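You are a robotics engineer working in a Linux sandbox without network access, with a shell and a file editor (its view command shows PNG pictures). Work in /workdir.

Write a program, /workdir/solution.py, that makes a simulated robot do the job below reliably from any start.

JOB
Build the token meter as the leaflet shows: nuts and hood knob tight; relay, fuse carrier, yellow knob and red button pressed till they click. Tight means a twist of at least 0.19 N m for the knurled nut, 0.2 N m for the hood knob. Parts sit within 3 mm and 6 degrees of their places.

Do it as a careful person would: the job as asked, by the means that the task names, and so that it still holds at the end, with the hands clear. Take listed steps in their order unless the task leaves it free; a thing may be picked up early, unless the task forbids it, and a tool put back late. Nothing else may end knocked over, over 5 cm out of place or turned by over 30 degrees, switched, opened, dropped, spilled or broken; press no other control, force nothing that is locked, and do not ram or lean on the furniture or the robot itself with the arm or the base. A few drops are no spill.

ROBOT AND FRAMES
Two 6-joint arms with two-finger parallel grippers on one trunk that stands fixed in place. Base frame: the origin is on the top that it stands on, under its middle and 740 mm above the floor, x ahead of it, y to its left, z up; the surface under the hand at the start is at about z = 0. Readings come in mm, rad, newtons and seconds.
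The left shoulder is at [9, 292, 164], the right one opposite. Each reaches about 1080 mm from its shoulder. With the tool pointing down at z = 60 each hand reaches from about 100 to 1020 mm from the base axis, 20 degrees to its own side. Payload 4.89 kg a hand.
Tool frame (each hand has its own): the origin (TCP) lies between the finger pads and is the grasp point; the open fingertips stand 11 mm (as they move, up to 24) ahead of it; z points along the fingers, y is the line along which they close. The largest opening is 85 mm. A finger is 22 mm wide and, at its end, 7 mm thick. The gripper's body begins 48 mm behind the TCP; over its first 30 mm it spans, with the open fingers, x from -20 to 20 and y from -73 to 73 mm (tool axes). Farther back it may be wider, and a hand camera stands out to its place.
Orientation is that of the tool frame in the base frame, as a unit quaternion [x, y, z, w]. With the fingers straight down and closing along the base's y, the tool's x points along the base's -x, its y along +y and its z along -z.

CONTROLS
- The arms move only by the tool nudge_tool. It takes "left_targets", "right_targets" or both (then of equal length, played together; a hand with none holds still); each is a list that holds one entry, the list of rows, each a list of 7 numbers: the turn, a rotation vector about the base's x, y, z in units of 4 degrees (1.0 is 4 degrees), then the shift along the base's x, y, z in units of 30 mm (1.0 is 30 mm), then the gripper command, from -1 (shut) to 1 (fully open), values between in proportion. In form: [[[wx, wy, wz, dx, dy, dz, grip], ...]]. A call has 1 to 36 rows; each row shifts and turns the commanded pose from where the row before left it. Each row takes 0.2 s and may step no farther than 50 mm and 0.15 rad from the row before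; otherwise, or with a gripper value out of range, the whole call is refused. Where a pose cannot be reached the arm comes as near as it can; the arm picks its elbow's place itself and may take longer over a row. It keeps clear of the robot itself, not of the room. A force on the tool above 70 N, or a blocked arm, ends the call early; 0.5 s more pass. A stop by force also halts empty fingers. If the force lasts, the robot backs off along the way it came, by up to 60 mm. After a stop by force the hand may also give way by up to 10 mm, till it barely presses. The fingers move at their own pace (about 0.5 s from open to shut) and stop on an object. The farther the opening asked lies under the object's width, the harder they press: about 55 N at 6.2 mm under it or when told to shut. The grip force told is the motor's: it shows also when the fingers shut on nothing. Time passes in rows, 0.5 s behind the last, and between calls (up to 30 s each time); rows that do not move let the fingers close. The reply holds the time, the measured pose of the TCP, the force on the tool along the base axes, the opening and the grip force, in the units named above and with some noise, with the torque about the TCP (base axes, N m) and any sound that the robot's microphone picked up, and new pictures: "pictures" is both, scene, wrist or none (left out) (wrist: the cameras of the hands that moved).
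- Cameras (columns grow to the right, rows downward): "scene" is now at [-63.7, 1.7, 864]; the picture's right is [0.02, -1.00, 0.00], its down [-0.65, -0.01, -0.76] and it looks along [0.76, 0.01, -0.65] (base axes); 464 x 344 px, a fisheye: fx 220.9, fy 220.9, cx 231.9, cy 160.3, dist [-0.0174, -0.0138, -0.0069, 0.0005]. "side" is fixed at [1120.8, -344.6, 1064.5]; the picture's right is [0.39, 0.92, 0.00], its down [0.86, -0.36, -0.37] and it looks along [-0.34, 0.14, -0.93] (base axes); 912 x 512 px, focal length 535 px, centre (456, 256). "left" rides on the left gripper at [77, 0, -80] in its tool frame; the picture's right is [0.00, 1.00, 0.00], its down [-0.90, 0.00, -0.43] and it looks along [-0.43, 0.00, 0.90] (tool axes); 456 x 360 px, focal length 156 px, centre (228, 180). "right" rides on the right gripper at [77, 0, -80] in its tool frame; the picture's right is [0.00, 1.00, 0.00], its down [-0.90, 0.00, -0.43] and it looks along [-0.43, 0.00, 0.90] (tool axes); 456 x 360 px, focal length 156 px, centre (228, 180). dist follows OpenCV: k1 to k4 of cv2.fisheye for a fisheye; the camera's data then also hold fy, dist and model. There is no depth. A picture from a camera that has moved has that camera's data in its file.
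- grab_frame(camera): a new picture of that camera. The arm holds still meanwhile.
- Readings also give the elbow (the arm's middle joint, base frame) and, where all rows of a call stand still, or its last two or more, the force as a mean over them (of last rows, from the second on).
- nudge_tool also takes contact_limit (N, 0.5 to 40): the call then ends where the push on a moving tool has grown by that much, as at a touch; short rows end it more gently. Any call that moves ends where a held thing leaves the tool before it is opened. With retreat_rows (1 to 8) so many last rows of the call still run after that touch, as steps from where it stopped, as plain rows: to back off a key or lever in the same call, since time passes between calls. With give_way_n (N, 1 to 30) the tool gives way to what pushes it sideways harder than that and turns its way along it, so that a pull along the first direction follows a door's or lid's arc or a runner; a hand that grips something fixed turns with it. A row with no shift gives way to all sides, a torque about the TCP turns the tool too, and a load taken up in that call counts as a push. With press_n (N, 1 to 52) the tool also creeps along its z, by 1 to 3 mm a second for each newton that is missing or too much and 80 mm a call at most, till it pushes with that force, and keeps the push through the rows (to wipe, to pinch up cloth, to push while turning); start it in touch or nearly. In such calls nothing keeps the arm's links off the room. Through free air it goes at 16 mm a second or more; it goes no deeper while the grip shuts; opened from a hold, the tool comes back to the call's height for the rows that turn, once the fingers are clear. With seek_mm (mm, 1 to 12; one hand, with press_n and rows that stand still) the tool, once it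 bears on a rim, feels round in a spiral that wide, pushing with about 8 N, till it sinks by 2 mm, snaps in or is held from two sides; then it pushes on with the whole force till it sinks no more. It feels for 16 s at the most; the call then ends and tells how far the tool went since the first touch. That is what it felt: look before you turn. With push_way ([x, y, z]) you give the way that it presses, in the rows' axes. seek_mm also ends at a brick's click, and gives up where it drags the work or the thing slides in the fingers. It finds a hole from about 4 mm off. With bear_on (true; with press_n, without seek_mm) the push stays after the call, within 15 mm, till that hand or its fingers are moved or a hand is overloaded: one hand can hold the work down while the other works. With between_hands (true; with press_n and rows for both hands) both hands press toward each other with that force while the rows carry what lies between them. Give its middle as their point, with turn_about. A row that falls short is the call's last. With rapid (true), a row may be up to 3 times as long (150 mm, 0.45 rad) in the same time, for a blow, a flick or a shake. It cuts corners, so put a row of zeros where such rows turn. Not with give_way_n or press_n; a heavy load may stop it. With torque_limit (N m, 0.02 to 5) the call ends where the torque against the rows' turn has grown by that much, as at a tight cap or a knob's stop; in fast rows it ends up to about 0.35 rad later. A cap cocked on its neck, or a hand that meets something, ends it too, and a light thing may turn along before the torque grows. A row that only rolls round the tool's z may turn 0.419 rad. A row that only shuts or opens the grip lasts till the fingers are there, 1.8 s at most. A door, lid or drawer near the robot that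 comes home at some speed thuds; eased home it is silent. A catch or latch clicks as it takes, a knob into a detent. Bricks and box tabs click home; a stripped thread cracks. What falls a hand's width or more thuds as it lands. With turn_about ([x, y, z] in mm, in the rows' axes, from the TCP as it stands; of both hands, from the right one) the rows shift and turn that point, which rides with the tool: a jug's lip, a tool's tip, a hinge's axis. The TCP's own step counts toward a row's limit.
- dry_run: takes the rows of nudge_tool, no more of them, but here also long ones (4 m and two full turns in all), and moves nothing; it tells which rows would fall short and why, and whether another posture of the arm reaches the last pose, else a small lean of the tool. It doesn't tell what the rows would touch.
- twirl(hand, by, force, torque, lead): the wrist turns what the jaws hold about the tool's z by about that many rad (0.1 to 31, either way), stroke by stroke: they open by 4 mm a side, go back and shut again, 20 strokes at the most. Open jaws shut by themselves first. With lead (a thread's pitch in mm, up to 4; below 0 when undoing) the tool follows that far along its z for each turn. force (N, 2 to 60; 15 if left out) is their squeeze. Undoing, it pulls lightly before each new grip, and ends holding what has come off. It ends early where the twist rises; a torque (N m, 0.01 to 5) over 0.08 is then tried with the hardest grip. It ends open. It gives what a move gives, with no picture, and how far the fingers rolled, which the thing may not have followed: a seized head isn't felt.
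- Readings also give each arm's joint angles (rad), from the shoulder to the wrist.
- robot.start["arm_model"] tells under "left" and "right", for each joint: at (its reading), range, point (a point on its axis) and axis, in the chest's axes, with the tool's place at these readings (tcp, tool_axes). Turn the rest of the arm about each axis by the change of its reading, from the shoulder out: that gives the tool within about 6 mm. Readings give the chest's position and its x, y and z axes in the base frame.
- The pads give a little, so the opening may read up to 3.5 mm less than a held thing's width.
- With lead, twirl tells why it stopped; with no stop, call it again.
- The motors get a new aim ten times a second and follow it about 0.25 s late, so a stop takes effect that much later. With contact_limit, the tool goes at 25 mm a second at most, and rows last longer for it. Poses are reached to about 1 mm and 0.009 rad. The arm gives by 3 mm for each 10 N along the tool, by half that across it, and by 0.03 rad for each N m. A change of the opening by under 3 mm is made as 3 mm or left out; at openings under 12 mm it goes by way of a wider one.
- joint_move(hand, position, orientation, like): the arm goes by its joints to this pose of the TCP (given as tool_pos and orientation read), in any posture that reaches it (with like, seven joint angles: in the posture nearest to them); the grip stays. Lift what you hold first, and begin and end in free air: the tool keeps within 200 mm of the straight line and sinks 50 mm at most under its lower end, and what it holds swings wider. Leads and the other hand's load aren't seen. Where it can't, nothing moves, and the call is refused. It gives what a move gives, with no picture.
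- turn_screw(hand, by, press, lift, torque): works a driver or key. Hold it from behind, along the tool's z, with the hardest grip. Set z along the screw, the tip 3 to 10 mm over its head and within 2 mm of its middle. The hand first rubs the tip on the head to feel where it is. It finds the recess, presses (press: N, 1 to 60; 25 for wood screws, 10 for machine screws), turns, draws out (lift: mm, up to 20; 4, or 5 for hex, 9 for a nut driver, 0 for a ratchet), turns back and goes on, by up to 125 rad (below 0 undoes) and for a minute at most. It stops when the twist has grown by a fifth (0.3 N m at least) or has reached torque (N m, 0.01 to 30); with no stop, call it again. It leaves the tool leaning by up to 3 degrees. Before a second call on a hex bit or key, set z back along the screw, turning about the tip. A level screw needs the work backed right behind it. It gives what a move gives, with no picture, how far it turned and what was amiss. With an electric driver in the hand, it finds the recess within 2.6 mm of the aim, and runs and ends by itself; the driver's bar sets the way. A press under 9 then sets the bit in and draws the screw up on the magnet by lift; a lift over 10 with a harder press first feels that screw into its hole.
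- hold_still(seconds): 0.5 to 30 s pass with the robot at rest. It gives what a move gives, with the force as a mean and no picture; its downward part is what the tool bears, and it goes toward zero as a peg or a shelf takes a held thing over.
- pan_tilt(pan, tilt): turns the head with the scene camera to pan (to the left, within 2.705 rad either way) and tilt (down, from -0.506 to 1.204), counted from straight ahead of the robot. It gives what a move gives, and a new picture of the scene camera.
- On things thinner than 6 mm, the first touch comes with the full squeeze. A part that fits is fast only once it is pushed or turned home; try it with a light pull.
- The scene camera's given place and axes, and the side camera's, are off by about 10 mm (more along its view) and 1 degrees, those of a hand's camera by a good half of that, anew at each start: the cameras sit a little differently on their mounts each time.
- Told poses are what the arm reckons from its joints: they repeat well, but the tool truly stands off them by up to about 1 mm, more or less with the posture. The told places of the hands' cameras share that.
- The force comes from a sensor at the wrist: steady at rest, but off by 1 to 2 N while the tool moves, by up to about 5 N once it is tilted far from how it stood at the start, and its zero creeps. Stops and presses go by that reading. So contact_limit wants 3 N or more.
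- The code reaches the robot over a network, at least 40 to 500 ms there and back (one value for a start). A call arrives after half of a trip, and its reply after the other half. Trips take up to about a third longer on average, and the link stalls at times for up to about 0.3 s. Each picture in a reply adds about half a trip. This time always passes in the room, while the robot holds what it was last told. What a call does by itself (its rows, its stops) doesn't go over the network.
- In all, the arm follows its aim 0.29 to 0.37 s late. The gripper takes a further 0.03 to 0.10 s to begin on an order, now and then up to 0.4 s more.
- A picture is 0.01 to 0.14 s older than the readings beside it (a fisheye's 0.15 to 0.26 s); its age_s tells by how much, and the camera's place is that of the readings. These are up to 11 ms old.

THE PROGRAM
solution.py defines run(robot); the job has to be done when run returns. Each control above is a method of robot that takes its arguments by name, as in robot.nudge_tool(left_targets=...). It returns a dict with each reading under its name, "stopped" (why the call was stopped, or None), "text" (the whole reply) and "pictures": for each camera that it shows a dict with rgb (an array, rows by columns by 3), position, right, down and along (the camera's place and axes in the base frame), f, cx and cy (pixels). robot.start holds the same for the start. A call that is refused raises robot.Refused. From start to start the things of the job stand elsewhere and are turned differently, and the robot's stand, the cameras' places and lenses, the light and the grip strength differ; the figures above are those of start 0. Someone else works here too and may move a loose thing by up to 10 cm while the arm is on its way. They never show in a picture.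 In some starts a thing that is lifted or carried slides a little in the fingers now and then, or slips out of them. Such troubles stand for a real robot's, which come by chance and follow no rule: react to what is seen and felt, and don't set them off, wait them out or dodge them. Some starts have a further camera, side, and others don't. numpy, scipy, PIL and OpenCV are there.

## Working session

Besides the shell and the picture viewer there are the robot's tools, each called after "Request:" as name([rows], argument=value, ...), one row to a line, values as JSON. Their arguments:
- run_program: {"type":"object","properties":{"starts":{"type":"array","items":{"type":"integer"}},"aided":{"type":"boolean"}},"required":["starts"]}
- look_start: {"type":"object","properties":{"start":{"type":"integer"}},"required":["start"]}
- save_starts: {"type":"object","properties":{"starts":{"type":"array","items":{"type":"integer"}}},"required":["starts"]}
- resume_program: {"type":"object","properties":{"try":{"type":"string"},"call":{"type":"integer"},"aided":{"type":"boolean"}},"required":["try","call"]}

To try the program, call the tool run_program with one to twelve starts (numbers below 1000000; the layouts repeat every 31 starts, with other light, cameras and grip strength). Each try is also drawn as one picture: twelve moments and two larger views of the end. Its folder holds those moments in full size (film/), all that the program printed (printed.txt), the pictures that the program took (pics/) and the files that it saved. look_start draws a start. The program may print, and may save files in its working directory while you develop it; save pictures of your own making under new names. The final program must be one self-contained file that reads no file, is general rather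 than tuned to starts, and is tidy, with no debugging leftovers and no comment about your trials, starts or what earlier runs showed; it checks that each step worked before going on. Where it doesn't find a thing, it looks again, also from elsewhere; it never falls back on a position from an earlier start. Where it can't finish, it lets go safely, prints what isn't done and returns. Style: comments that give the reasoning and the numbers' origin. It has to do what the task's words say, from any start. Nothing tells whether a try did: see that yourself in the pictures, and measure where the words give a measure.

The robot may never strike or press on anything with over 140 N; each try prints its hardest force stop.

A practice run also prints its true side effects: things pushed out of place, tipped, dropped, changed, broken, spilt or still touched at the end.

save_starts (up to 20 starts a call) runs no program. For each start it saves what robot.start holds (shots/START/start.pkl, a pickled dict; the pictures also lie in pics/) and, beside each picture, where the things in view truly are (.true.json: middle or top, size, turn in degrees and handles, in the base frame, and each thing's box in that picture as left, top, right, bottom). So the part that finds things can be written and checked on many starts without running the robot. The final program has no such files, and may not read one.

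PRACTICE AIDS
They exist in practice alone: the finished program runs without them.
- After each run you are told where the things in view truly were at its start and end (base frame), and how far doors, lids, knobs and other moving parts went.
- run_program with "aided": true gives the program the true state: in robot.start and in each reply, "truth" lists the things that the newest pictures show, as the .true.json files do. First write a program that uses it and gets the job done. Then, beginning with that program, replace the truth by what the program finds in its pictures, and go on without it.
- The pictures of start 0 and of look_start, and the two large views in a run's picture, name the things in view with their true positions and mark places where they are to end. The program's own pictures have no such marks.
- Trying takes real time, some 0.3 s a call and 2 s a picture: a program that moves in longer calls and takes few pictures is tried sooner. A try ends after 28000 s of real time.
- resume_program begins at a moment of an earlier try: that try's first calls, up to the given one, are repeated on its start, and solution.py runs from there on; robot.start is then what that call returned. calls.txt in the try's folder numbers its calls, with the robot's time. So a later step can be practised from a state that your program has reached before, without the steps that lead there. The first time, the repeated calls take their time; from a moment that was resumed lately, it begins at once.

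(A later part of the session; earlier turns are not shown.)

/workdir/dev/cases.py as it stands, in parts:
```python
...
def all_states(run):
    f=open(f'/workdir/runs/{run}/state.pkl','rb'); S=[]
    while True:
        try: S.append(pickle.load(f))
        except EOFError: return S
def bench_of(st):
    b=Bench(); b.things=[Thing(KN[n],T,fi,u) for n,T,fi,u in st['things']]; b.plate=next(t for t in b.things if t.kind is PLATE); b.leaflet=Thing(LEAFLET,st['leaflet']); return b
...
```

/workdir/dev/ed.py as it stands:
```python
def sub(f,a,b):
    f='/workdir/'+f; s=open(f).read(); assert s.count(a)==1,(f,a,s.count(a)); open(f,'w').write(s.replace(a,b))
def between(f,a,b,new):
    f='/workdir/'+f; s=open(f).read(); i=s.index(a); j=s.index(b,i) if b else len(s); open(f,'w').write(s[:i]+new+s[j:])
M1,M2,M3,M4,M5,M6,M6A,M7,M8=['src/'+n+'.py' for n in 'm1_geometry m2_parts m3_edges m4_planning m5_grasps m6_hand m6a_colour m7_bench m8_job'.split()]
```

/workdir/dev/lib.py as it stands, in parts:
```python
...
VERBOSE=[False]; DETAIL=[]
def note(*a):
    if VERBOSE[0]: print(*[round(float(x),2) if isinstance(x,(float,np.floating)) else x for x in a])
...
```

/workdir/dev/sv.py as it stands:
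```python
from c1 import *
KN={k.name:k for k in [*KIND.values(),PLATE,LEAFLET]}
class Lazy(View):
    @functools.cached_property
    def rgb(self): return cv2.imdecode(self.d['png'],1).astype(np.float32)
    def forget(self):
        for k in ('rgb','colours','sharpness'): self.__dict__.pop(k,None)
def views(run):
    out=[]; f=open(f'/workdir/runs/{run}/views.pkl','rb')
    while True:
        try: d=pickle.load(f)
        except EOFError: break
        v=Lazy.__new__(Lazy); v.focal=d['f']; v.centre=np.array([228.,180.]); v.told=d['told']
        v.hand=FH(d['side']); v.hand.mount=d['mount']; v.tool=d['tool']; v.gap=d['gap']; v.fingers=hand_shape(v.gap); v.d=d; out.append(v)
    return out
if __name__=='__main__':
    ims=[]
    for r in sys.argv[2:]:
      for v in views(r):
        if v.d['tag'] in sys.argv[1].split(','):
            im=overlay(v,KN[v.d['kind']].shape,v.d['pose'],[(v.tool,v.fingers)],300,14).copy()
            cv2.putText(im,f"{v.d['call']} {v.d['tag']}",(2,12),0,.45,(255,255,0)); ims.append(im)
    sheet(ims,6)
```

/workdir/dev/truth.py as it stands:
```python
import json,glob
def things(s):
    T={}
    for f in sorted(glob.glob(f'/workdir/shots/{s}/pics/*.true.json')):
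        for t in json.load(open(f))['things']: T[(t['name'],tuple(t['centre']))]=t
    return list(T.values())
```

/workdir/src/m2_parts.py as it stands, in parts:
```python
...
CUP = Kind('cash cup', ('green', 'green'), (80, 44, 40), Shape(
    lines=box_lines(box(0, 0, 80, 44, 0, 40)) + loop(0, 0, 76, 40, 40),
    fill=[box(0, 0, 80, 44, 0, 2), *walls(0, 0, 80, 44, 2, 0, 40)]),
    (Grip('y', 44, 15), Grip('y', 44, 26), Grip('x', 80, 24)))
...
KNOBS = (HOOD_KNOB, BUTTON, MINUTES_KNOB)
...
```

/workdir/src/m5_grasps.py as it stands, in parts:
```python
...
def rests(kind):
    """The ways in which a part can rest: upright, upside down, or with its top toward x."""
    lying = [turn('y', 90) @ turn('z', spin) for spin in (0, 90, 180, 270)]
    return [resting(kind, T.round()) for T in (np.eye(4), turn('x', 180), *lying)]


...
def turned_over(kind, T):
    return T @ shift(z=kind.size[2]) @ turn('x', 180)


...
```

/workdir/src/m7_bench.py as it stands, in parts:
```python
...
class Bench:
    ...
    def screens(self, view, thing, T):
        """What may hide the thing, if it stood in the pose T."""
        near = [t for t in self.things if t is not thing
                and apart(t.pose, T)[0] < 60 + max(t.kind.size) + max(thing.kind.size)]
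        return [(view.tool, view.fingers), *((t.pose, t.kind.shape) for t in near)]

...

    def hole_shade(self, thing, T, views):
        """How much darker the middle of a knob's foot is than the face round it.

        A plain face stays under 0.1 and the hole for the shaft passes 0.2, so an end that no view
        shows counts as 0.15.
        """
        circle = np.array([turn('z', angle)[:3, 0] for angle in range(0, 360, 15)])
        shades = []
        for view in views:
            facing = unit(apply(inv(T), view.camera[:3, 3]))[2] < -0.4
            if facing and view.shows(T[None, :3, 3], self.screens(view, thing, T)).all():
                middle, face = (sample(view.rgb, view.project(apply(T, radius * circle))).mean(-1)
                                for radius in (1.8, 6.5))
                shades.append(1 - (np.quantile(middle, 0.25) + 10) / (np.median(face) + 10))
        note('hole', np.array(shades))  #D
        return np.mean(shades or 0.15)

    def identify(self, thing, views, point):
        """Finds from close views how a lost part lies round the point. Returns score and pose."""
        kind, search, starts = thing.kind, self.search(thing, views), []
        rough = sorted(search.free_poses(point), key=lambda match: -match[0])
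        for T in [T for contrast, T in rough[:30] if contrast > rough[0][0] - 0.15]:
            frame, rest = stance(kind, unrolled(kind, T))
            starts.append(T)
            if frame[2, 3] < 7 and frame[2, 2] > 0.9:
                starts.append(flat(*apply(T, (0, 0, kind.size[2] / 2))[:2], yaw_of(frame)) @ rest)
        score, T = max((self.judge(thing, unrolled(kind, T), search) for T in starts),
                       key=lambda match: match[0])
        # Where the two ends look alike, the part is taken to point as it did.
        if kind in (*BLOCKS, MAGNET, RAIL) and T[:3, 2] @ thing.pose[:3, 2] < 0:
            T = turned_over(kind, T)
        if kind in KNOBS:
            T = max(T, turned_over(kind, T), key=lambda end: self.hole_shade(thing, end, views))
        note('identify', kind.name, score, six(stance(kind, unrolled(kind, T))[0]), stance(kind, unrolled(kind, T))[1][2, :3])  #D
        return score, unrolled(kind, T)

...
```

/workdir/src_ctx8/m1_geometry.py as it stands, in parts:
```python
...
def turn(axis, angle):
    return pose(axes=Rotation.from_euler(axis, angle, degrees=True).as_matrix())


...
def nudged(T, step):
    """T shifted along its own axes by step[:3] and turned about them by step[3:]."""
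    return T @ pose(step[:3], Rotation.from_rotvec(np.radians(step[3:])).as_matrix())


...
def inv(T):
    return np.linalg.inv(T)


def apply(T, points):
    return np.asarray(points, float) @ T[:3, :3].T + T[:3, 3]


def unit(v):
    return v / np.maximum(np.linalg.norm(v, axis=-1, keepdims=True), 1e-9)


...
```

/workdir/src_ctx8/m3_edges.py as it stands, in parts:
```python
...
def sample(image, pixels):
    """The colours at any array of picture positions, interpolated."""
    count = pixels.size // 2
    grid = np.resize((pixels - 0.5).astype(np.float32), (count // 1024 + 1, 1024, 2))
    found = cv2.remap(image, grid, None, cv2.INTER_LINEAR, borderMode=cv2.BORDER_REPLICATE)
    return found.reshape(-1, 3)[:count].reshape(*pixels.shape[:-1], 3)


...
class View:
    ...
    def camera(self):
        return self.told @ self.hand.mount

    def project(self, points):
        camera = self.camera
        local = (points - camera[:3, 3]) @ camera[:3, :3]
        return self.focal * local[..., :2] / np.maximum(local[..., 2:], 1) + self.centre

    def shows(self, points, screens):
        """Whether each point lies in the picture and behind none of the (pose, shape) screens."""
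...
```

```bash
cd /workdir/dev && ls && for f in ed.py lg.sh hooks.py cases.py id2.py rp4.py v2.py flip.py drop.py; do echo "=== $f"; cat $f; done
```

```text
aided.py
ba.py
base.py
bv.py
bv2.py
c1.py
c2.py
cache_0.pkl
cache_1.pkl
cache_10.pkl
cache_11.pkl
cache_2.pkl
cache_3.pkl
cache_4.pkl
cache_5.pkl
cache_6.pkl
cache_7.pkl
cache_8.pkl
cache_9.pkl
cam.py
cases.py
col.py
col2.py
colours.pkl
crops.py
cv.py
d1.py
d2.py
d3.py
d4.py
dimfit.py
drop.py
e1.py
e2.py
e3.py
e4.py
e5.py
e6.py
e7.py
e8.py
ed.py
f_fing.py
f_parts.py
f_plate.py
f_plate2.py
flip.py
hooks.py
hooks2.py
id1.py
id2.py
kin.py
l1.py
l2.py
ld.py
lg.sh
lib.py
mkstate.py
mkworld.py
mont.py
opt.py
pa.py
plate_d.pkl
plate_d2.pkl
plates.pkl
plates.py
r1.py
reach.py
rp.py
rp2.py
rp3.py
rp4.py
rp5.py
s16.py
slips.py
st.py
state.py
surv.py
sv.py
t1.py
t2.py
t3.py
t4.py
truth.py
v1.py
v2.py
vis0.py
vw.py
world.txt
x1.py
x2.py
=== ed.py
def sub(f,a,b):
    f='/workdir/'+f; s=open(f).read(); assert s.count(a)==1,(f,a,s.count(a)); open(f,'w').write(s.replace(a,b))
def between(f,a,b,new):
    f='/workdir/'+f; s=open(f).read(); i=s.index(a); j=s.index(b,i) if b else len(s); open(f,'w').write(s[:i]+new+s[j:])
M1,M2,M3,M4,M5,M6,M6A,M7,M8=['src/'+n+'.py' for n in 'm1_geometry m2_parts m3_edges m4_planning m5_grasps m6_hand m6a_colour m7_bench m8_job'.split()]
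=== lg.sh
#!/bin/bash
# lg.sh RUN from to [all]: compact log between two calls
awk -v a=$2 -v b=$3 '{n=substr($1,2,length($1)-2)+0; if ($1 ~ /^\[[0-9]+\]$/ && n>=a && n<=b) print}' /workdir/runs/$1/log.txt | if [ -z "$4" ]; then grep -v '^\[[0-9]*\]     '; else cat; fi | sed -E "s/nudge //; s/contact_limit/cl/; s/'pictures': 'wrist'/pic/; s/torque_limit/tl/; s/np.float64\(([^)]*)\)/\1/g; s/the force on the tool changed by as much as was asked/TOUCH/; s/ +/ /g" | cut -c1-170
=== hooks.py


# ---- DEV HOOKS
import pickle, time as _time, traceback, base64, zlib
np.set_printoptions(precision=2, suppress=True, linewidth=200)
_LOG = []
CALLS = [0]
VIEWS = []; DETAIL = []
def note(*a):
    with open('log.txt', 'a') as f:
        print(f'[{CALLS[0]}]', *[round(float(x), 2) if isinstance(x, (float, np.floating)) else x for x in a], file=f)
def six(T): return np.r_[T[:3, 3], Rotation.from_matrix(T[:3, :3]).as_rotvec(degrees=True)]
def keep(tag, view, **more):
    ok, png = cv2.imencode('.png', view.rgb.astype(np.uint8))
    with open('views.pkl', 'ab') as f:
        pickle.dump(dict(tag=tag, call=CALLS[0], png=png, told=view.told, mount=view.hand.mount, tool=view.tool, gap=view.gap, side=view.hand.side, f=view.focal, **more), f)
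class Spy:
    def __init__(self, robot): self._r = robot; self.start = robot.start; self.Refused = robot.Refused; self.truth = robot.start.get('truth')
    def __getattr__(self, name):
        fn = getattr(self._r, name)
        def call(**kw):
            r = fn(**kw); CALLS[0] += 1
            if r.get('truth'): self.truth = r['truth']
            side = kw.get('hand') or ('left' if 'left_targets' in kw else 'right')
            opts = {k: v for k, v in kw.items() if 'targets' not in k}
            rows = kw.get(side + '_targets')
            with open('text.txt', 'a') as f: print(f'[{CALLS[0]}]', name, opts, r['text'], file=f)
            if side + '_tool_pos' in r:
                sounds = [l for l in r['text'].split('\n') if 'heard' in l or 'first touch' in l or 'rolled' in l]
                note('   ', name[:5], side[0], len(rows[0]) if rows else '', opts or '', 't', r['time_s'], r[side + '_tool_pos'], 'F', r[side + '_ft_force'], 'gap', r[side + '_finger_gap'], r[side + '_grip_force'], (r['stopped'] or '').split(': ',1)[-1].split(';')[0], sounds or '')
            return r
        return call
def dump(job,what='step',**more):
    b=job.bench
    st=dict(what=what,k=len(STEPS)-len(job.to_do),calls=CALLS[0],things=[(t.kind.name,t.pose,t.fitted,t.lost) for t in b.things],leaflet=b.leaflet.pose,hands={s:(h.mount,h.aim,h.opening) for s,h in job.hands.items()},truth=job.hands['right'].robot.truth,**more)
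    with open('state.pkl','ab') as f: pickle.dump(st,f)
KINDS_BY_NAME={k.name:k for k in [*(s.kind for s in STEPS),PLATE,LEAFLET]}
def restore(job):
    st=STATE; b=job.bench; b.things=[Thing(KINDS_BY_NAME[n],np.array(T),f,u) for n,T,f,u in st['things']]; b.plate=next(t for t in b.things if t.kind is PLATE); b.leaflet=Thing(LEAFLET,np.array(st['leaflet']))
    for s,(m,a,o) in st['hands'].items(): h=job.hands[s]; h.mount,h.opening,h.aim=np.array(m),o,np.array(a)
    CALLS[0]=st['calls']; job.to_do=job.to_do[st['k']:]
=== cases.py
from sv import *
def all_states(run):
    f=open(f'/workdir/runs/{run}/state.pkl','rb'); S=[]
    while True:
        try: S.append(pickle.load(f))
        except EOFError: return S
def bench_of(st):
    b=Bench(); b.things=[Thing(KN[n],T,fi,u) for n,T,fi,u in st['things']]; b.plate=next(t for t in b.things if t.kind is PLATE); b.leaflet=Thing(LEAFLET,st['leaflet']); return b
TRUE={('021_start111',774):(738,-82,26),('021_start112',389):(741,-181,25),('021_start115',987):(795,-199,78),('021_start114',884):(704,-96,16),('021_start111',1468):(775,-149,83)}
def hunts(run):
    """(call, bench, thing, around views, true middle, inspect views)"""
    S=all_states(run); V=views(run); L=open(f'/workdir/runs/{run}/log.txt').read().splitlines(); out=[]
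    ev=[]
    for l in L:
        m=re.match(r'\[(\d+)\] identify (\D+) (-?[\d.]+) \[([^\]]*)\]',l)
        if m: ev.append((int(m[1]),m[2],float(m[3]),np.array(m[4].split(),float)))
    groups={}
    for v in V:
        if v.d['tag']=='around': groups.setdefault(v.d['call'],[]).append(v)
    last=None
    for c,g in groups.items():
        if len(g)>3: continue
        kind=KN[g[0].d['kind']]
        nxt=[e for e in ev if e[0]>c and e[1]==kind.name][:12]; good=[e for e in nxt if e[2]>1.08]
        key=[k for k in TRUE if k[0]==run and 0<c-k[1]<14]
        if key: truth=np.array(TRUE[key[0]],float)
        elif good and good[0][0]-c<45: truth=good[0][3][:3]+(0,0,8)
        else: continue
        st=[s for s in S if s['calls']>=c and s['what']=='hunt'][:1]
        st=st[0] if st and st[0]['calls']-c<60 else [s for s in S if s['calls']<=c][-1]
        b=bench_of(st); th=b.things[st['thing']] if 'thing' in st else next(t for t in b.loose() if t.kind is kind)
        if th.kind is not kind: th=next(t for t in b.loose() if t.kind is kind)
        th.pose=g[0].d['pose']; th.lost=True
        insp=[v for v in V if v.d['tag']=='inspect' and good and not key and v.d['call']==good[0][0]]
        yield c,b,th,g,truth,insp
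        for v in V: v.forget()
=== id2.py
# identify on recorded inspect views, against truth: id2.py RUN[:call,call] ...  [kinds=a,b] [neg] [show]
from cases import *
from id1 import show
TN={v:k for k,v in KIND.items()}
kinds=[a[6:].split(',') for a in sys.argv if a.startswith('kinds=')]
for a in [a for a in sys.argv[1:] if a[0]=='0']:
    run,*calls=a.split(':'); calls=[int(c) for c in calls[0].split(',')] if calls else None
    V=views(run); seen=[]
    for st in all_states(run):
        if st['what']!='hunt' or calls and st['calls'] not in calls: continue
        b=bench_of(st); th=b.things[st['thing']]; kind=th.kind
        if kinds and not any(k in kind.name for k in kinds[0]): continue
        tr=[t for t in st['truth'] or [] if t['name']==TN[kind] and np.linalg.norm((t['centre']-st['point'])[:2])<15+max(kind.size)/2]
        if not calls and bool(tr)==('neg' in sys.argv): continue
        key=(kind.name,tuple(tr[0]['centre']) if tr else tuple((st['point'][:2]/30).round()))
        if key in seen and not calls: continue
        seen.append(key)
        W=[v for v in V if v.d['tag']=='inspect' and v.d['call']==st['calls']]
        if not W: continue
        t0=time.time(); DETAIL.clear(); sc,T=b.identify(th,W,st['point']); mid=apply(T,(0,0,kind.size[2]/2)); tilt=math.degrees(math.acos(np.clip(T[2,2],-1,1)))
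        txt=f"{run[-3:]}:{st['calls']} {kind.name[-9:]} n{len(W)} {sc:.2f} tilt {tilt:.0f} {'flat' if lies_flat(kind,T) else ''} {time.time()-t0:.0f}s"
        if tr:
            t=tr[0]; d=np.linalg.norm(mid-t['centre']); tt=t['tilt']; dt=min(abs(tilt-tt),abs(180-tilt-tt) if kind in (*BLOCKS,MAGNET,RAIL) else 999)
            txt+=f" | true tilt {tt} d {d:.1f}"+(' <<<<' if d>3 or dt>8 else '')
        print(txt,flush=True)
        if 'show' in sys.argv: show(kind,5)
        for v in W: v.forget()
=== rp4.py
from cases import *
from rp import plan_all
for a in sys.argv[1:]:
    run,c=a.split(':'); st=[s for s in all_states(run) if s['what']=='hunt' and s['calls']==int(c)][0]
    b=bench_of(st); th=b.things[st['thing']]; W=[v for v in views(run) if v.d['tag']=='inspect' and v.d['call']==int(c)]
    sc,th.pose=b.identify(th,W,st['point']); print(a,th.kind.name,round(sc,2),plan_all(b,th,STEPS[st['k']],5),flush=True)
=== v2.py
# v2.py RUN:call:tag:x,y,z,half ... crops round a point from all views with that tag
from sv import *
ims=[]; cache={}
for a in sys.argv[1:]:
    p=a.split(':'); V=cache.setdefault(p[0],None) or views(p[0]); cache[p[0]]=V
    for v in [v for v in V if v.d['call']==int(p[1]) and v.d['tag']==p[2]][:int(p[4]) if len(p)>4 else 9]:
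        x,y,z,r=map(float,p[3].split(',')); P=np.array([x,y,z]); uv=v.project(P); R=r*v.focal/np.linalg.norm(P-v.camera[:3,3]); S=120
        M=np.array([[S/R,0,S-S/R*(uv[0]-.5)],[0,S/R,S-S/R*(uv[1]-.5)]]); im=gam(cv2.warpAffine(v.rgb.astype(np.uint8),M,(2*S,2*S),flags=cv2.INTER_CUBIC),.7).copy()
        cv2.putText(im,f"{p[0][-3:]} {v.d['call']} {v.d['tag']}",(2,12),0,.45,(255,255,0)); ims.append(im)
sheet(ims,6)
=== flip.py
# ---- DEV: turns parts upside down and rights them again
def _build(self):
    self.prepare(); b=self.bench
    groups=[(MINUTES_KNOB,MAGNET,CUP,COVER),(HOOD_KNOB,RAIL,TRANSFORMER,TRACK),(BUTTON,NUT,BOARD)]
    k=GROUP[int(round(self.hands['right'].robot.start['right_tool_pos'][0]*10))%len(GROUP)]
    k=min(range(3),key=lambda g:sum(t.pose[0,3]>960 for t in b.loose() if t.kind in groups[g])+(g!=k)*.5)
    for kind in groups[k]+groups[(k+1)%3][:2]:
        step=next(s for s in STEPS if s.kind is kind); step=dataclasses.replace(step,base=PLATE,finish='set')
        note('FLIP',kind.name); dump(self)
        try:
            self.do(step,only_fetch=True)
            thing,views=self.locate(kind); real=thing.pose
            for n in range(2):
                rest=stance(kind,thing.pose)[1]; room=b.room(thing); fits=list(fitting_choices(kind,b.plate.pose@step.place,b.room(*b.things)))
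                tr=Transfers(thing,fits,room); done=False
                for grasp,after in righting_choices(kind,rests(kind)[1] if n==0 else rest,['right']) if n==0 or True else ():
                    if n==0: grasp=Grasp('right',turned_over(kind,np.eye(4))@grasp.tool,grasp.width); after=after@inv(turned_over(kind,np.eye(4)))
                    else: break
                    if tr.room_for(grasp)>3:
                        spots=free_spots(kind,after,room,thing.pose[:2,3]); spots=spots[:600][workable(kind,grasp,spots[:600],room,12)]
                        for spot in spots:
                            back=turned_over(kind,spot); r2=stance(kind,back)[1]
                            for g2,a2 in righting_choices(kind,r2,['right']):
                                g2=Grasp('right',turned_over(kind,np.eye(4))@g2.tool,g2.width); a2=a2@inv(turned_over(kind,np.eye(4)))
                                if workable(kind,g2,spot,room,9)[0]:
                                    s2=free_spots(kind,a2,room,spot[:2,3])[:600]; s2=s2[workable(kind,g2,s2,room,9)]
                                    if len(s2): done=True; break
                            if done: break
                    if done: break
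                if not done: note('NO FLIP'); break
                self.transfer(thing,step,grasp,spot,False,views)
                thing,views=self.locate(kind)
                note('FLIP second',thing.pose[2,:3],spot[2,:3])
                self.transfer(thing,step,g2,s2[0],False,views)
                break
            thing.lost=True
        except Trouble as t:
            note('FLIP trouble',t); self.let_go()
            for th in b.loose():
                if th.kind is kind: th.lost=True
        try: self.do(step,only_fetch=True); note('FLIP righted',kind.name)
        except Trouble as t: note('GAVE UP',t); print('GAVE UP',t)
        th=next(t for t in b.loose() if t.kind is kind); self.overlook(th.pose[:2,3],[200])
        note('TRUTH',[(t['name'],t['centre'],t['tilt']) for t in self.hands['right'].robot.truth if math.dist(t['centre'][:2],th.pose[:2,3])<20])
Job.build=_build; GROUP=[0,1,2]; PATIENCE=4
=== drop.py
# ---- DEV: opens the fingers in mid-carry, to practise the recovery
_rng=[None]; _armed=[False]; _steps=set()
_travel=Hand.travel
def _dropping_travel(self,goal,room,**o):
    if self.load and _armed[0] and 'pictures' in o or self.load and _armed[0] and _rng[0].random()<0.25:
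        _armed[0]=False; rng=_rng[0]
        corners=route(self.side,self.aim,goal,max(self.gap,self.opening),room,self.load)
        if corners is not None:
            tools=[]
            for a,b in zip(corners,corners[1:]):
                leg=list(from_chart(steps_between(a,b,25,6))); tools+=leg+leg[-1:]
            n=len(tools); i=int(n*(rng.uniform(.55,1.05) if rng.random()<.7 else rng.uniform(.05,.6)))
            i=max(1,min(i,n)); self.send(tools[:i]); shut=self.opening
            self.opening=min(self.gap+14,85)
            self.send((tools[i:i+2]+[tools[min(i+1,n-1)]]*3)[:4])
            note('DROPPED',i,n,six(self.tool@self.load[0][0]))
            raise Slipped('dropped on purpose')
    return _travel(self,goal,room,**o)
Hand.travel=_dropping_travel
_do=Job.do
def _do2(self,step,only_fetch=False):
    if _rng[0] is None: _rng[0]=np.random.default_rng(int(abs(self.hands['right'].robot.start['right_tool_pos'][0])*10))
    _armed[0]=not only_fetch and _rng[0].random()<DROP_P
    try: _do(self,step,only_fetch)
    except Trouble as t:
        note('GAVE UP',t); print('GAVE UP',t)
        if step.kind in (TRACK,HOOD,COVER): raise
Job.do=_do2
DROP_P=0.6; PATIENCE=4
```

```bash
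cd /workdir/dev && export OMP_NUM_THREADS=1 OPENBLAS_NUM_THREADS=1 && cat sv.py id1.py | head -120; grep -h "identify cash" ../runs/02[0-2]*/log.txt /dev/null -H | cut -c1-170; ./lg.sh 022_start118 150 230
```

```text
from c1 import *
KN={k.name:k for k in [*KIND.values(),PLATE,LEAFLET]}
class Lazy(View):
    def rgb(self): return cv2.imdecode(self.d['png'],1).astype(np.float32)
    def forget(self):
        for k in ('rgb','colours','sharpness'): self.__dict__.pop(k,None)
def views(run):
    out=[]; f=open(f'/workdir/runs/{run}/views.pkl','rb')
    while True:
        try: d=pickle.load(f)
        except EOFError: break
        v=Lazy.__new__(Lazy); v.focal=d['f']; v.centre=np.array([228.,180.]); v.told=d['told']
        v.hand=FH(d['side']); v.hand.mount=d['mount']; v.tool=d['tool']; v.gap=d['gap']; v.fingers=hand_shape(v.gap); v.d=d; out.append(v)
    return out
if __name__=='__main__':
    ims=[]
    for r in sys.argv[2:]:
      for v in views(r):
        if v.d['tag'] in sys.argv[1].split(','):
            im=overlay(v,KN[v.d['kind']].shape,v.d['pose'],[(v.tool,v.fingers)],300,14).copy()
            cv2.putText(im,f"{v.d['call']} {v.d['tag']}",(2,12),0,.45,(255,255,0)); ims.append(im)
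    sheet(ims,6)
# offline identify on recorded far views: id1.py RUN STEP KIND calls...
from sv import *
def states(run):
    f=open(f'/workdir/runs/{run}/state.pkl','rb'); S={}
    while True:
        try: s=pickle.load(f); S[s['k']]=s
        except EOFError: return S
def bench_of(st):
    b=Bench(); b.things=[Thing(KN[n],T,fi) for n,T,fi,u in st['things']]; b.plate=next(t for t in b.things if t.kind is PLATE); b.leaflet=Thing(LEAFLET,st['leaflet']); return b
def show(kind,n=6):
    seen=[]
    for sc,T,m,stray,c,c0 in sorted(DETAIL,key=lambda d:-d[0]):
        mid=apply(T,(0,0,kind.size[2]/2)); up=T[2,:3] if kind.turns!=ROUND else np.array([np.hypot(*T[2,:2]),0,T[2,2]])
        key=np.r_[np.abs(up[:2]),up[2]]
        if any(np.abs(key-k).max()<.2 and np.linalg.norm(mid-p)<3 and abs(T[:3,0 if kind.turns!=ROUND else 2]@a)>.9 for k,p,a in seen): continue
        seen.append((key,mid,T[:3,0 if kind.turns!=ROUND else 2]))
        print(f'     {sc:.2f} contrast {c:.2f} ({c0:.2f}) share {m-2*c:.2f} stray {stray:.2f}',mid.round(1),'up',up,'flat' if lies_flat(kind,T) else '')
        if len(seen)==n: break
    DETAIL.clear()
if __name__=='__main__':
  CASES=[('020_start103',8,(404,406,407,409)),('020_start106',10,(660,662)),('020_start108',6,(349,351)),('020_start108',6,(855,857)),('020_start106',1,(71,73)),('020_start105',0,(44,45,46,47,48,49,50,51,52,53))]
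  ims=[]
  for run,k,calls in [CASES[int(a)] for a in sys.argv[1:]]:
    b=bench_of(states(run)[k]); kind=STEPS[k].kind
    V=[v for v in views(run) if v.d['call'] in calls and v.d['tag'] in('high','around')][:4]
    cands=[t for t in b.loose() if t.kind is kind]; th=min(cands,key=lambda t:apart(t.pose,V[0].d['pose'])[0]); th.lost=True
    t0=time.time(); L=list(itertools.islice(b.traces(th,V,around(V[0].d['pose'][:3,3],250)),3)); print(run,kind.name,len(V),L,round(time.time()-t0,1))
    for p in L[:2]:
        t0=time.time(); sc,T=b.identify(th,V,p); print('  ',p,round(sc,2),round(time.time()-t0,1),'s'); show(kind,4)
        if p is L[0]: ims+=[overlay(v,kind.shape,T,[(v.tool,v.fingers)],240,10) for v in V[:3]]
  sheet(ims,6)
../runs/021_start111/log.txt:[1368] identify cash cup 1.51 [825.13 -87.57   6.68   2.63   3.96  88.9 ] [0. 0. 1.]
../runs/021_start111/log.txt:[1392] identify cash cup 1.51 [ 731.41   54.56   -0.33    0.      0.   -179.77] [0. 0. 1.]
../runs/021_start113/log.txt:[878] identify cash cup 1.74 [ 913.79 -252.99   -0.26    0.      0.     90.82] [0. 0. 1.]
../runs/021_start113/log.txt:[903] identify cash cup 1.64 [823.47 -89.     6.47  -0.68   3.09 -89.59] [0. 0. 1.]
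../runs/021_start113/log.txt:[925] identify cash cup 1.75 [ 906.41 -188.6    -0.28    0.     -0.    -89.95] [0. 0. 1.]
../runs/021_start115/log.txt:[836] identify cash cup 1.76 [ 897.23 -159.13   -0.46    1.66   -0.93  -10.17] [0. 1. 0.]
../runs/022_start118/log.txt:[214] identify cash cup 2.03 [ 849.34 -609.75   -0.16    0.      0.    150.13] [0. 0. 1.]
[150] above [ 0.16 0.33 0.04 0. -0. -0.01] 0.64
[159] set down 2.44
[162] recognise magnet 1.81 [-4.02 -0. 0.47 0. 1.34 0. ]
[162] plan magnet right 45 14.0 False 10.0 [ 665.98 -271.47 7. 90. 1.06 1.06] [ 670. -250. 0. 0. 0. 0.]
[163] close [-0.67 -0.01 0.65 -0. -1.22 -0. ] 0.36
[165] above [ 0.35 -0.02 -0.44 0. -1.15 0. ] 0.6
[173] set down 0.96
[176] recognise magnet 1.72 [-2.57 -0.72 -0. -0. -0. 0. ]
[176] plan magnet right 0 14 True 10.0 [ 667.43 -250.72 -0. -0. -0. 0. ] [ 776.48 -238.7 5. 0. 0.01 89.73]
[176] FLIP righted magnet
[177] TRUTH [('round magnet', [667.0, -250.0, 9.0], 0)]
[177] FLIP cash cup
[179] recognise cash cup 1.36 [-0.15 -0.93 0.05 0. 0. -1.17]
[179] plan cash cup right 0 44 True 10.0 [ 887.67 -578.61 -0.03 -0. 0. 154.58] [ 827.71 -188.94 7.99 0. 0.01 89.73]
[180] recognise cash cup 1.36 [ 0.13 -0.09 0.01 -0. -0. 0.56]
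[181] close [-1.58 1.21 -0.28 -0. 0. -0.34] 0.51
[183] above [-0.25 0.1 -0.03 0. -0. -0.08] 0.57
[191] set down -1.71
[194] recognise cash cup 1.85 [-0.02 1.31 2.92 -1.66 0. -0. ]
[194] FLIP second [1. 0. 0.] [1. 0. 0.]
[195] close [-0.04 -2.45 -0.51 -0.33 -0. 0. ] 0.41
[197] above [-0.04 -0.33 0.09 0.44 0. -0. ] 0.45
[204] set down 0.05
[209] lead [ 848. -608. 30.] 0.64
[214] trace [ 848. -608. 30.] 4
[214] identify cash cup 2.03 [ 849.34 -609.75 -0.16 0. 0. 150.13] [0. 0. 1.]
[214] plan cash cup right 0 44 True 10.0 [ 849.34 -609.75 -0.16 0. 0. 150.13] [ 827.71 -188.94 7.99 0. 0.01 89.73]
[214] FLIP righted cash cup
[215] TRUTH [('cash cup', [848.0, -609.0, 20.0], 180)]
[215] FLIP track cover
[216] recognise track cover 1.62 [ 0.38 -2.8 0.07 0. 0. -0.2 ]
[216] plan track cover right 25 28 False 10.0 [ 956.31 -111.34 0.01 -0. -0. 91.82] [ 910. -220. 0. 0. 0. 90.]
[217] close [ 0.19 -0.55 0.04 -0. 0. 0.05] 0.92
[219] above [ 0. 0. 0. 0. -0. -0.01] 0.48
[225] TROUBLE the fingers closed to 16.5 mm on the track cover
```

```bash
cd /workdir/dev && export OMP_NUM_THREADS=1 OPENBLAS_NUM_THREADS=1 && python3 v2.py 022_start118:214:inspect:848,-609,20,65 021_start113:878:inspect:913,-253,20,65 021_start115:836:inspect:897,-159,20,65 021_start111:1392:inspect:731,54,20,65 && python3 id2.py 022_start118:214 021_start113:878 021_start115:836 021_start111:1392 show
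```

```text
118:214 cash cup n4 2.03 tilt 0 flat 47s | true tilt 180 d 1.5 <<<<
     2.03 contrast 0.73 (0.00) share 0.59 stray 0.06 [ 849.3 -609.7   19.8] up [0. 0. 1.] flat
     1.98 contrast 0.72 (0.18) share 0.66 stray 0.15 [ 849.4 -609.8   18.5] up [ 0.    0.01 -1.  ] flat
     1.73 contrast 0.71 (0.00) share 0.44 stray 0.18 [ 849.1 -610.2   21.6] up [ 0.  1. -0.] flat
     1.62 contrast 0.66 (4.24) share 0.62 stray 0.11 [ 849.4 -609.9   16.7] up [-0.    1.   -0.02] 
113:878 cash cup n4 1.74 tilt 0 flat 46s | true tilt 0 d 2.3
     1.74 contrast 0.68 (0.00) share 0.59 stray 0.25 [ 913.8 -253.    19.7] up [0. 0. 1.] flat
     1.48 contrast 0.64 (0.00) share 0.62 stray 0.47 [ 913.5 -253.4   21.8] up [-0.  1. -0.] flat
     1.40 contrast 0.68 (0.00) share 0.57 stray 0.57 [ 913.7 -252.9   19.9] up [-0.  0. -1.] flat
     1.37 contrast 0.61 (2.64) share 0.66 stray 0.39 [ 914.1 -252.7   18.6] up [-0.01  1.    0.03] 
     1.04 contrast 0.57 (3.76) share 0.53 stray 0.47 [ 910.8 -252.9   19.6] up [ 0.02  0.99 -0.12] flat
115:836 cash cup n4 1.76 tilt 89 flat 50s | true tilt 90 d 1.6
     1.76 contrast 0.61 (0.42) share 0.63 stray 0.11 [ 896.8 -159.7   21.5] up [0.03 1.   0.01] flat
     1.58 contrast 0.62 (0.00) share 0.38 stray 0.07 [ 895.7 -160.1   22.5] up [ 0.   -0.05  1.  ] flat
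     1.26 contrast 0.58 (0.00) share 0.31 stray 0.26 [ 896.5 -160.7   20.3] up [ 0.  0. -1.] flat
     1.23 contrast 0.56 (1.77) share 0.42 stray 0.22 [ 894.  -158.8   22.7] up [ 0.05  0.99 -0.12] 
111:1392 cash cup n4 1.51 tilt 0 flat 50s | true tilt 0 d 0.9
     1.51 contrast 0.66 (0.00) share 0.46 stray 0.30 [731.4  54.6  19.7] up [-0. -0.  1.] flat
     1.14 contrast 0.60 (2.99) share 0.65 stray 0.55 [731.3  54.8  18.8] up [ 0.02  1.   -0.03] 
     1.13 contrast 0.61 (0.00) share 0.53 stray 0.67 [730.7  53.6  21.5] up [0. 1. 0.] flat
     1.07 contrast 0.65 (0.00) share 0.48 stray 0.76 [731.5  54.1  20. ] up [-0. -0. -1.] flat
     0.86 contrast 0.59 (0.00) share 0.40 stray 0.78 [731.6  57.2  20. ] up [-0. -0. -1.] flat
```

View /workdir/pics/m.png

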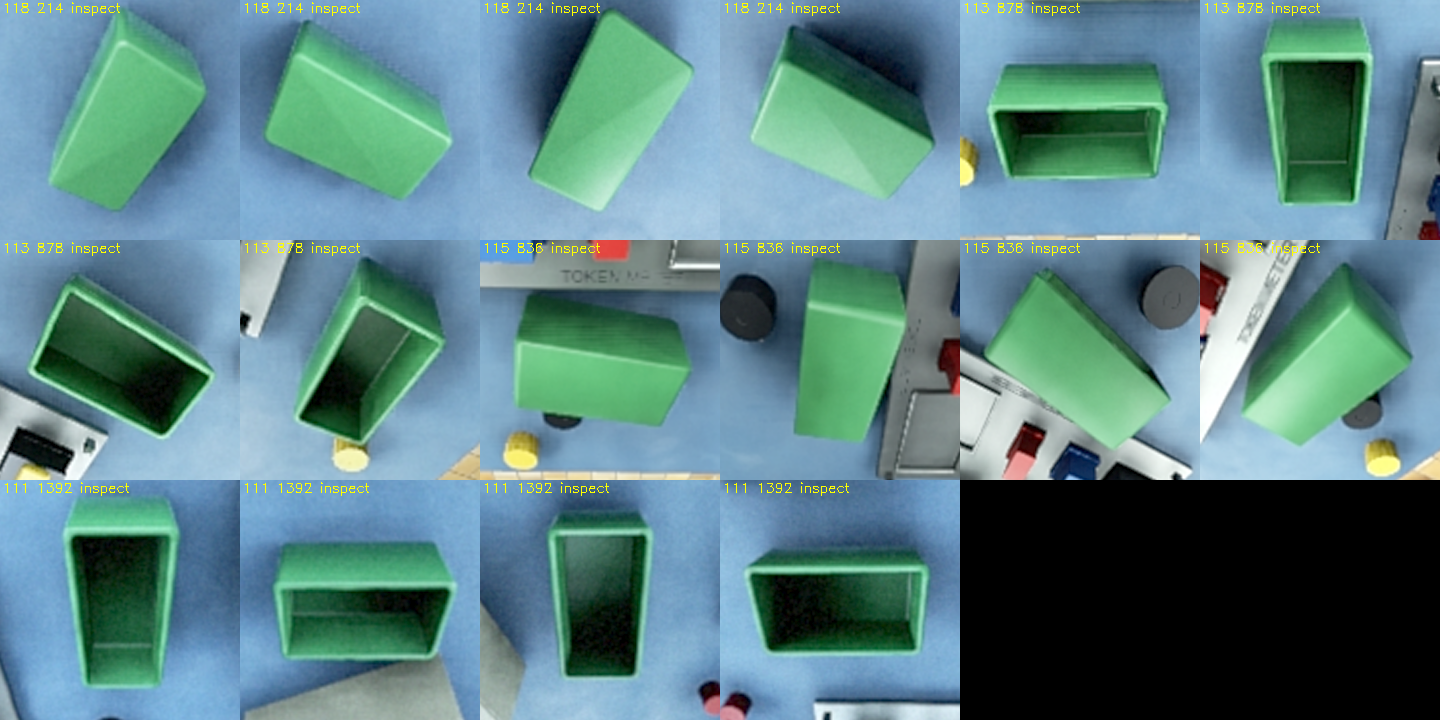

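```bash
cd /workdir/dev && export OMP_NUM_THREADS=1 OPENBLAS_NUM_THREADS=1
python3 - <<'E'
from ed import *
between(M7,'''    def hole_shade(''','''    def identify(''','''    def hole_shade(self, thing, T, views):
        """How much darker a knob's hole, or the inside of the cup, is than the face round it.

        A plain face stays under 0.1 and an opening passes 0.2, so an end that no view shows counts
        as 0.15.
        """
        circle, shades = np.array([turn('z', angle)[:3, 0] for angle in range(0, 360, 15)]), []
        rings = 1.8 * circle, 6.5 * circle
        if thing.kind is CUP:
            rim = np.array((39, 21, 0))
            T, rings = turned_over(CUP, T), (12 * circle, np.clip(50 * circle, -rim, rim))
        for view in views:
            facing = unit(apply(inv(T), view.camera[:3, 3]))[2] < -0.4
            if facing and view.shows(T[None, :3, 3], self.screens(view, thing, T)).all():
                middle, face = (sample(view.rgb, view.project(apply(T, ring))).mean(-1)
                                for ring in rings)
                shades.append(1 - (np.quantile(middle, 0.25) + 10) / (np.median(face) + 10))
        note('hole', np.array(shades))  #D
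        return np.mean(shades or 0.15)

''')
sub(M7,"        if kind in KNOBS:\n            T = max(","        if kind in (*KNOBS, CUP):\n            T = max(")
E
cat lib.py | head -60; cat rp.py; cat reach.py; grep -n "def note" *.py
```

```text
import glob,pickle,time,sys
sys.path.insert(0,'/workdir/dev')
for f in sorted(glob.glob('/workdir/src/m*.py')): exec(compile(open(f).read(),f,'exec'))
from truth import things
np.set_printoptions(precision=2,suppress=True,linewidth=170)
KIND={'cash cup':CUP,'fuse carrier':FUSE,'gauge rail':RAIL,'hood knob':HOOD_KNOB,'knurled nut':NUT,'meter hood':HOOD,'minutes knob':MINUTES_KNOB,'relay':RELAY,'return button':BUTTON,'round magnet':MAGNET,'timer board':BOARD,'token track':TRACK,'track cover':COVER,'transformer':TRANSFORMER}
PL=pickle.load(open('/workdir/dev/plates.pkl','rb'))
def true_world(s):
    s%=31; out=[];leaf=None
    for t in things(s):
        x,y,z=t['centre']
        if 'leaflet' in t['name']: leaf=flat(x,y,t['yaw']-90); continue
        k=KIND[t['name']]; T=flat(x,y,t['yaw'])
        if t['tilt']: T=T@resting(k,turn('y',-90))
        out.append(Thing(k,T))
    plate=flat(785,min((-150,-200,-250),key=lambda y:abs(y-PL[s][1])),90)
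    return out,plate,leaf
def six(T): return np.r_[T[:3,3],Rotation.from_matrix(T[:3,:3]).as_rotvec(degrees=True)]
VERBOSE=[False]; DETAIL=[]
def note(*a):
    if VERBOSE[0]: print(*[round(float(x),2) if isinstance(x,(float,np.floating)) else x for x in a])
def keep(*a,**k): pass
def dump(*a,**k): pass
# rescue planning on recorded cases
from id1 import *
def plan_all(b,th,step,n=4):
    place=b.base_of(step).pose@step.place
    fits=list(fitting_choices(step.kind,place,b.room(*b.things))); txt=''
    for k in range(n):
        t0=time.time()
        o=next(Transfers(th,fits,b.room(th)).options(),None)
        if o is None: return txt+f' FAIL({time.time()-t0:.0f}s)'
        g,end,fin=o; tool=th.pose@g.tool
        txt+=f' {g.side[0]}{math.degrees(math.acos(min(1,-tool[2,2]))):.0f} w{g.width:.0f} p{g.play:.0f} ({time.time()-t0:.0f}s)'+('' if fin else f'>{end[0,3]:.0f},{end[1,3]:.0f},{end[2,2]:.0f}')
        th.pose=end
        if fin: return txt
    return txt+' LONG'
if __name__=='__main__':
  CASES=[('020_start103',8,(404,406,407,409)),('020_start106',10,(660,662)),('020_start108',6,(349,351)),('020_start108',6,(855,857)),('020_start106',1,(71,73)),('020_start105',0,(44,45,46,47,48,49,50,51,52,53))]
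  for run,k,calls in CASES:
    b=bench_of(states(run)[k]); kind=STEPS[k].kind
    V=[v for v in views(run) if v.d['call'] in calls and v.d['tag'] in('high','around')][:4]
    cands=[t for t in b.loose() if t.kind is kind]; th=min(cands,key=lambda t:apart(t.pose,V[0].d['pose'])[0]); th.lost=True
    p=next(b.traces(th,V,around(V[0].d['pose'][:3,3],250)))
    sc,th.pose=b.identify(th,V,p); print(run,kind.name,round(sc,2),th.middle(),th.pose[2,:3],lies_flat(kind,th.pose),plan_all(b,th,STEPS[k]),flush=True)
from cases import *
S=all_states('021_start111'); b=bench_of(S[-1]); th=b.loose()[0]; print([t.kind.name for t in b.things],six(b.leaflet.pose))
b.things=[t for t in b.things if t.fitted]
xs=range(940,1101,15); ys=range(-600,351,50)
P=np.array([flat(x,y) for x in xs for y in ys])
for spare in (0,-5):
    room=b.room(spare=spare); best=np.full(len(P),-9.)
    for g in grasps_on(MINUTES_KNOB,np.eye(4),range(-55,1,5)):
        best=np.maximum(best,grasp_clearance(MINUTES_KNOB,g,P,room))
    print(spare); print('     ',' '.join(f'{y:4d}' for y in ys))
    for x,r in zip(xs,best.reshape(len(xs),-1)): print(f'{x:5d}',' '.join(f'{v:4.0f}' if v>0 else '   .' for v in r))
hooks.py:9:def note(*a):
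lib.py:20:def note(*a):
```

```bash
cd /workdir/dev && export OMP_NUM_THREADS=1 OPENBLAS_NUM_THREADS=1 && cat > x3.py <<'E'
from cases import *
import lib
for a in ['022_start118:214','021_start113:878','021_start115:836','021_start111:1392','021_start111:1368','021_start113:903']:
    run,c=a.split(':'); st=[s for s in all_states(run) if s['what']=='hunt' and s['calls']==int(c)][0]
    b=bench_of(st); th=b.things[st['thing']]; W=[v for v in views(run) if v.d['tag']=='inspect' and v.d['call']==int(c)]
    L=[l for l in open(f'/workdir/runs/{run}/log.txt') if l.startswith(f'[{c}] identify')][0]
    s6,up=[np.array(x.split(),float) for x in re.findall(r'\[([^\]]*)\]',L)[1:3]]
    rest=max(rests(CUP),key=lambda r:r[2,:3]@up); T=nudged(np.eye(4),s6)@rest
    VERBOSE[0]=True; print(a); [b.hole_shade(th,e,W) for e in (T,turned_over(CUP,T))]
E
python3 x3.py; ./lg.sh 022_start118 215 330 | grep -v lead | head -60; python3 reach.py
```

```text
022_start118:214
hole [0.17 0.14 0.23 0.15]
hole []
021_start113:878
hole [0.8  0.77 0.9  0.92]
hole []
021_start115:836
hole []
hole [0.45]
021_start111:1392
hole [0.81 0.83 0.92 0.92]
hole []
021_start111:1368
hole [0.82 0.8  0.89 0.91]
hole []
021_start113:903
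hole [0.8  0.79 0.9  0.91]
hole []
[215] TRUTH [('cash cup', [848.0, -609.0, 20.0], 180)]
[215] FLIP track cover
[216] recognise track cover 1.62 [ 0.38 -2.8 0.07 0. 0. -0.2 ]
[216] plan track cover right 25 28 False 10.0 [ 956.31 -111.34 0.01 -0. -0. 91.82] [ 910. -220. 0. 0. 0. 90.]
[217] close [ 0.19 -0.55 0.04 -0. 0. 0.05] 0.92
[219] above [ 0. 0. 0. 0. -0. -0.01] 0.48
[225] TROUBLE the fingers closed to 16.5 mm on the track cover
[231] meter [-0.01 -0.06 0.02 -0.15] 0.76
[231] meter [ 0.09 -0.16 -0.18 -0.09 0.01 -0.06 0.04 -0. 0.04 0. ] 0.77
[239] trace [998.86 -49.13 16.5 ] 4
[239] identify track cover 1.42 [1000.35 -44.98 -0.21 0. -0. -62.44] [0. 0. 1.]
[239] TROUBLE no hand can bring the track cover to its place
[245] meter [0.18 0.01 0.01 0.21] 0.77
[245] meter [-0.43 -0.01 0.27 0.04 0.19 -0.42 0.05 -0.04 0.45 -0. ] 0.77
[253] trace [1006.35 -46.98 8.5 ] 4
[253] identify track cover 1.55 [1001.05 -44.93 -1.98 3.19 -1.75 -62.14] [0. 0. 1.]
[253] TROUBLE no hand can bring the track cover to its place
[259] meter [-0.29 0.1 -0. -0.16] 0.78
[259] meter [ 0.69 0.24 -0.14 0.05 -0.26 0.45 -0.06 0.05 -0.51 -0. ] 0.79
[267] trace [1002.58 -47.2 8.5 ] 4
[267] identify track cover 1.62 [1000.78 -44.8 -1.99 3.25 -1.26 -62.47] [0. 0. 1.]
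[267] TROUBLE no hand can bring the track cover to its place
[267] FLIP trouble the track cover could not be fitted
[276] trace [998.36 -47.12 16.5 ] 4
[276] identify track cover 1.54 [1000.23 -45.41 -0.21 0. -0. -62.78] [0. 0. 1.]
[276] TROUBLE no hand can bring the track cover to its place
[282] meter [ 0.09 -0.14 0.02 0.02] 0.77
[282] meter [-0.48 -0.16 -0.02 -0.04 0.18 -0.24 0.03 -0.01 0.29 0. ] 0.76
[290] trace [1006.23 -47.41 8.5 ] 4
[290] identify track cover 1.57 [1000.36 -45.45 -0.26 -0. -0. 117.43] [0. 0. 1.]
[290] TROUBLE no hand can bring the track cover to its place
[295] resync (8.358955430941986, 0.3632853235135736)
[296] meter [-0.07 -0.03 -0.01 -0.02] 0.77
[296] meter [ 0.24 0.06 -0.04 0.01 -0.09 0.02 0. -0.01 -0.05 0. ] 0.77
[304] trace [998.36 -47.45 16.5 ] 4
[304] identify track cover 1.63 [1001.04 -44.91 -1.91 3.11 -1.64 -62.31] [0. 0. 1.]
[304] TROUBLE no hand can bring the track cover to its place
[310] meter [0.14 0.05 0. 0.04] 0.75
[310] meter [-0.45 0.1 0.09 0.01 0.13 -0.05 0.06 0.01 0.1 -0.01] 0.75
[318] trace [998.59 -47.18 16.5 ] 4
[318] identify track cover 1.48 [1000.43 -45.54 -0.27 -0. -0. 117.56] [0. 0. 1.]
[318] TROUBLE no hand can bring the track cover to its place
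[318] GAVE UP the track cover could not be fitted
[320] TRUTH [('track cover', [1000.0, -45.0, 9.0], 0)]
[320] FLIP hood knob
[321] recognise hood knob 1.94 [ 2.17 0.01 0.05 -0. -0. 0.01]
[321] plan hood knob right 0 26.6 True 10.0 [814.06 -73.62 -0.01 -0. -0. 3.02] [ 785.54 -275.59 68.99 0. 0.01 90.09]
[322] recognise hood knob 1.96 [0.02 0.23 0. 0. 0. 0. ]
[322] NO FLIP
[330] trace [816.07 -75.39 8.5 ] 4
[330] hole []
[330] hole [0.01 0.03 0.01 0.02]
[330] identify hood knob 2.22 [813.73 -73.73 -0.05 0. 0. 18.17] [0. 0. 1.]
[330] plan hood knob right 0 26.6 True 10.0 [813.73 -73.73 -0.05 0. 0. 18.17] [ 785.54 -275.59 68.99 0. 0.01 90.09]
[330] FLIP righted hood knob
['hood', 'back plate', 'relay', 'hood knob', 'yellow knob', 'red button', 'magnet'] [ 490.29 -262.44    0.5     0.     -0.02    7.16]
0
      -600 -550 -500 -450 -400 -350 -300 -250 -200 -150 -100  -50    0   50  100  150  200  250  300  350
  940   25   25   25   25   25   25   22   21   12    8    1    .   25   25   25   25   25   25   25   25
  955   25   25   25   25   25   25   20   11   11    1    1    7   25   25   25   25   25   25   25   25
  970   25   25   25   25   25   25   21   11    2    1    .    6   25   25   25   25   25   25   25   25
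  985   19   25   25   25   25   25   18    9    .    .    .   15   25   25   25   25   25   25   25   25
 1000    7   13   17   20   22   21   19    5    .    .    .   14   25   25   25   25   25   25   25   25
 1015    .    1    6    8   10    8    5    .    .    .    .   11   25   25   25   25   25   25   25   25
 1030    .    .    .    .    .    .    .    .    .    .    .    .   18   25   25   25   25   25   25   25
 1045    .    .    .    .    .    .    .    .    .    .    .    .    4   22   25   25   25   25   25   25
 1060    .    .    .    .    .    .    .    .    .    .    .    .    .    8   25   25   25   25   25   25
 1075    .    .    .    .    .    .    .    .    .    .    .    .    .    .   10   25   25   25   25   25
 1090    .    .    .    .    .    .    .    .    .    .    .    .    .    .    .   10   22   25   25   25
-5
      -600 -550 -500 -450 -400 -350 -300 -250 -200 -150 -100  -50    0   50  100  150  200  250  300  350
  940   25   25   25   25   25   25   22   21   17    8    1    .   25   25   25   25   25   25   25   25
  955   25   25   25   25   25   25   20   11   11    5    1    7   25   25   25   25   25   25   25   25
  970   25   25   25   25   25   25   21   11    3    1    .    6   25   25   25   25   25   25   25   25
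  985   23   25   25   25   25   25   22   13    .    .    .   15   25   25   25   25   25   25   25   25
 1000   11   17   21   24   25   25   19    5    .    .    .   14   25   25   25   25   25   25   25   25
 1015    .    5   10   12   13   13   10    .    .    .    .   11   25   25   25   25   25   25   25   25
 1030    .    .    .    0    1    .    .    .    .    .    .    .   18   25   25   25   25   25   25   25
 1045    .    .    .    .    .    .    .    .    .    .    .    .    4   22   25   25   25   25   25   25
 1060    .    .    .    .    .    .    .    .    .    .    .    .    .    8   25   25   25   25   25   25
 1075    .    .    .    .    .    .    .    .    .    .    .    .    .    .   10   25   25   25   25   25
 1090    .    .    .    .    .    .    .    .    .    .    .    .    .    .    .   10   22   25   25   25
```

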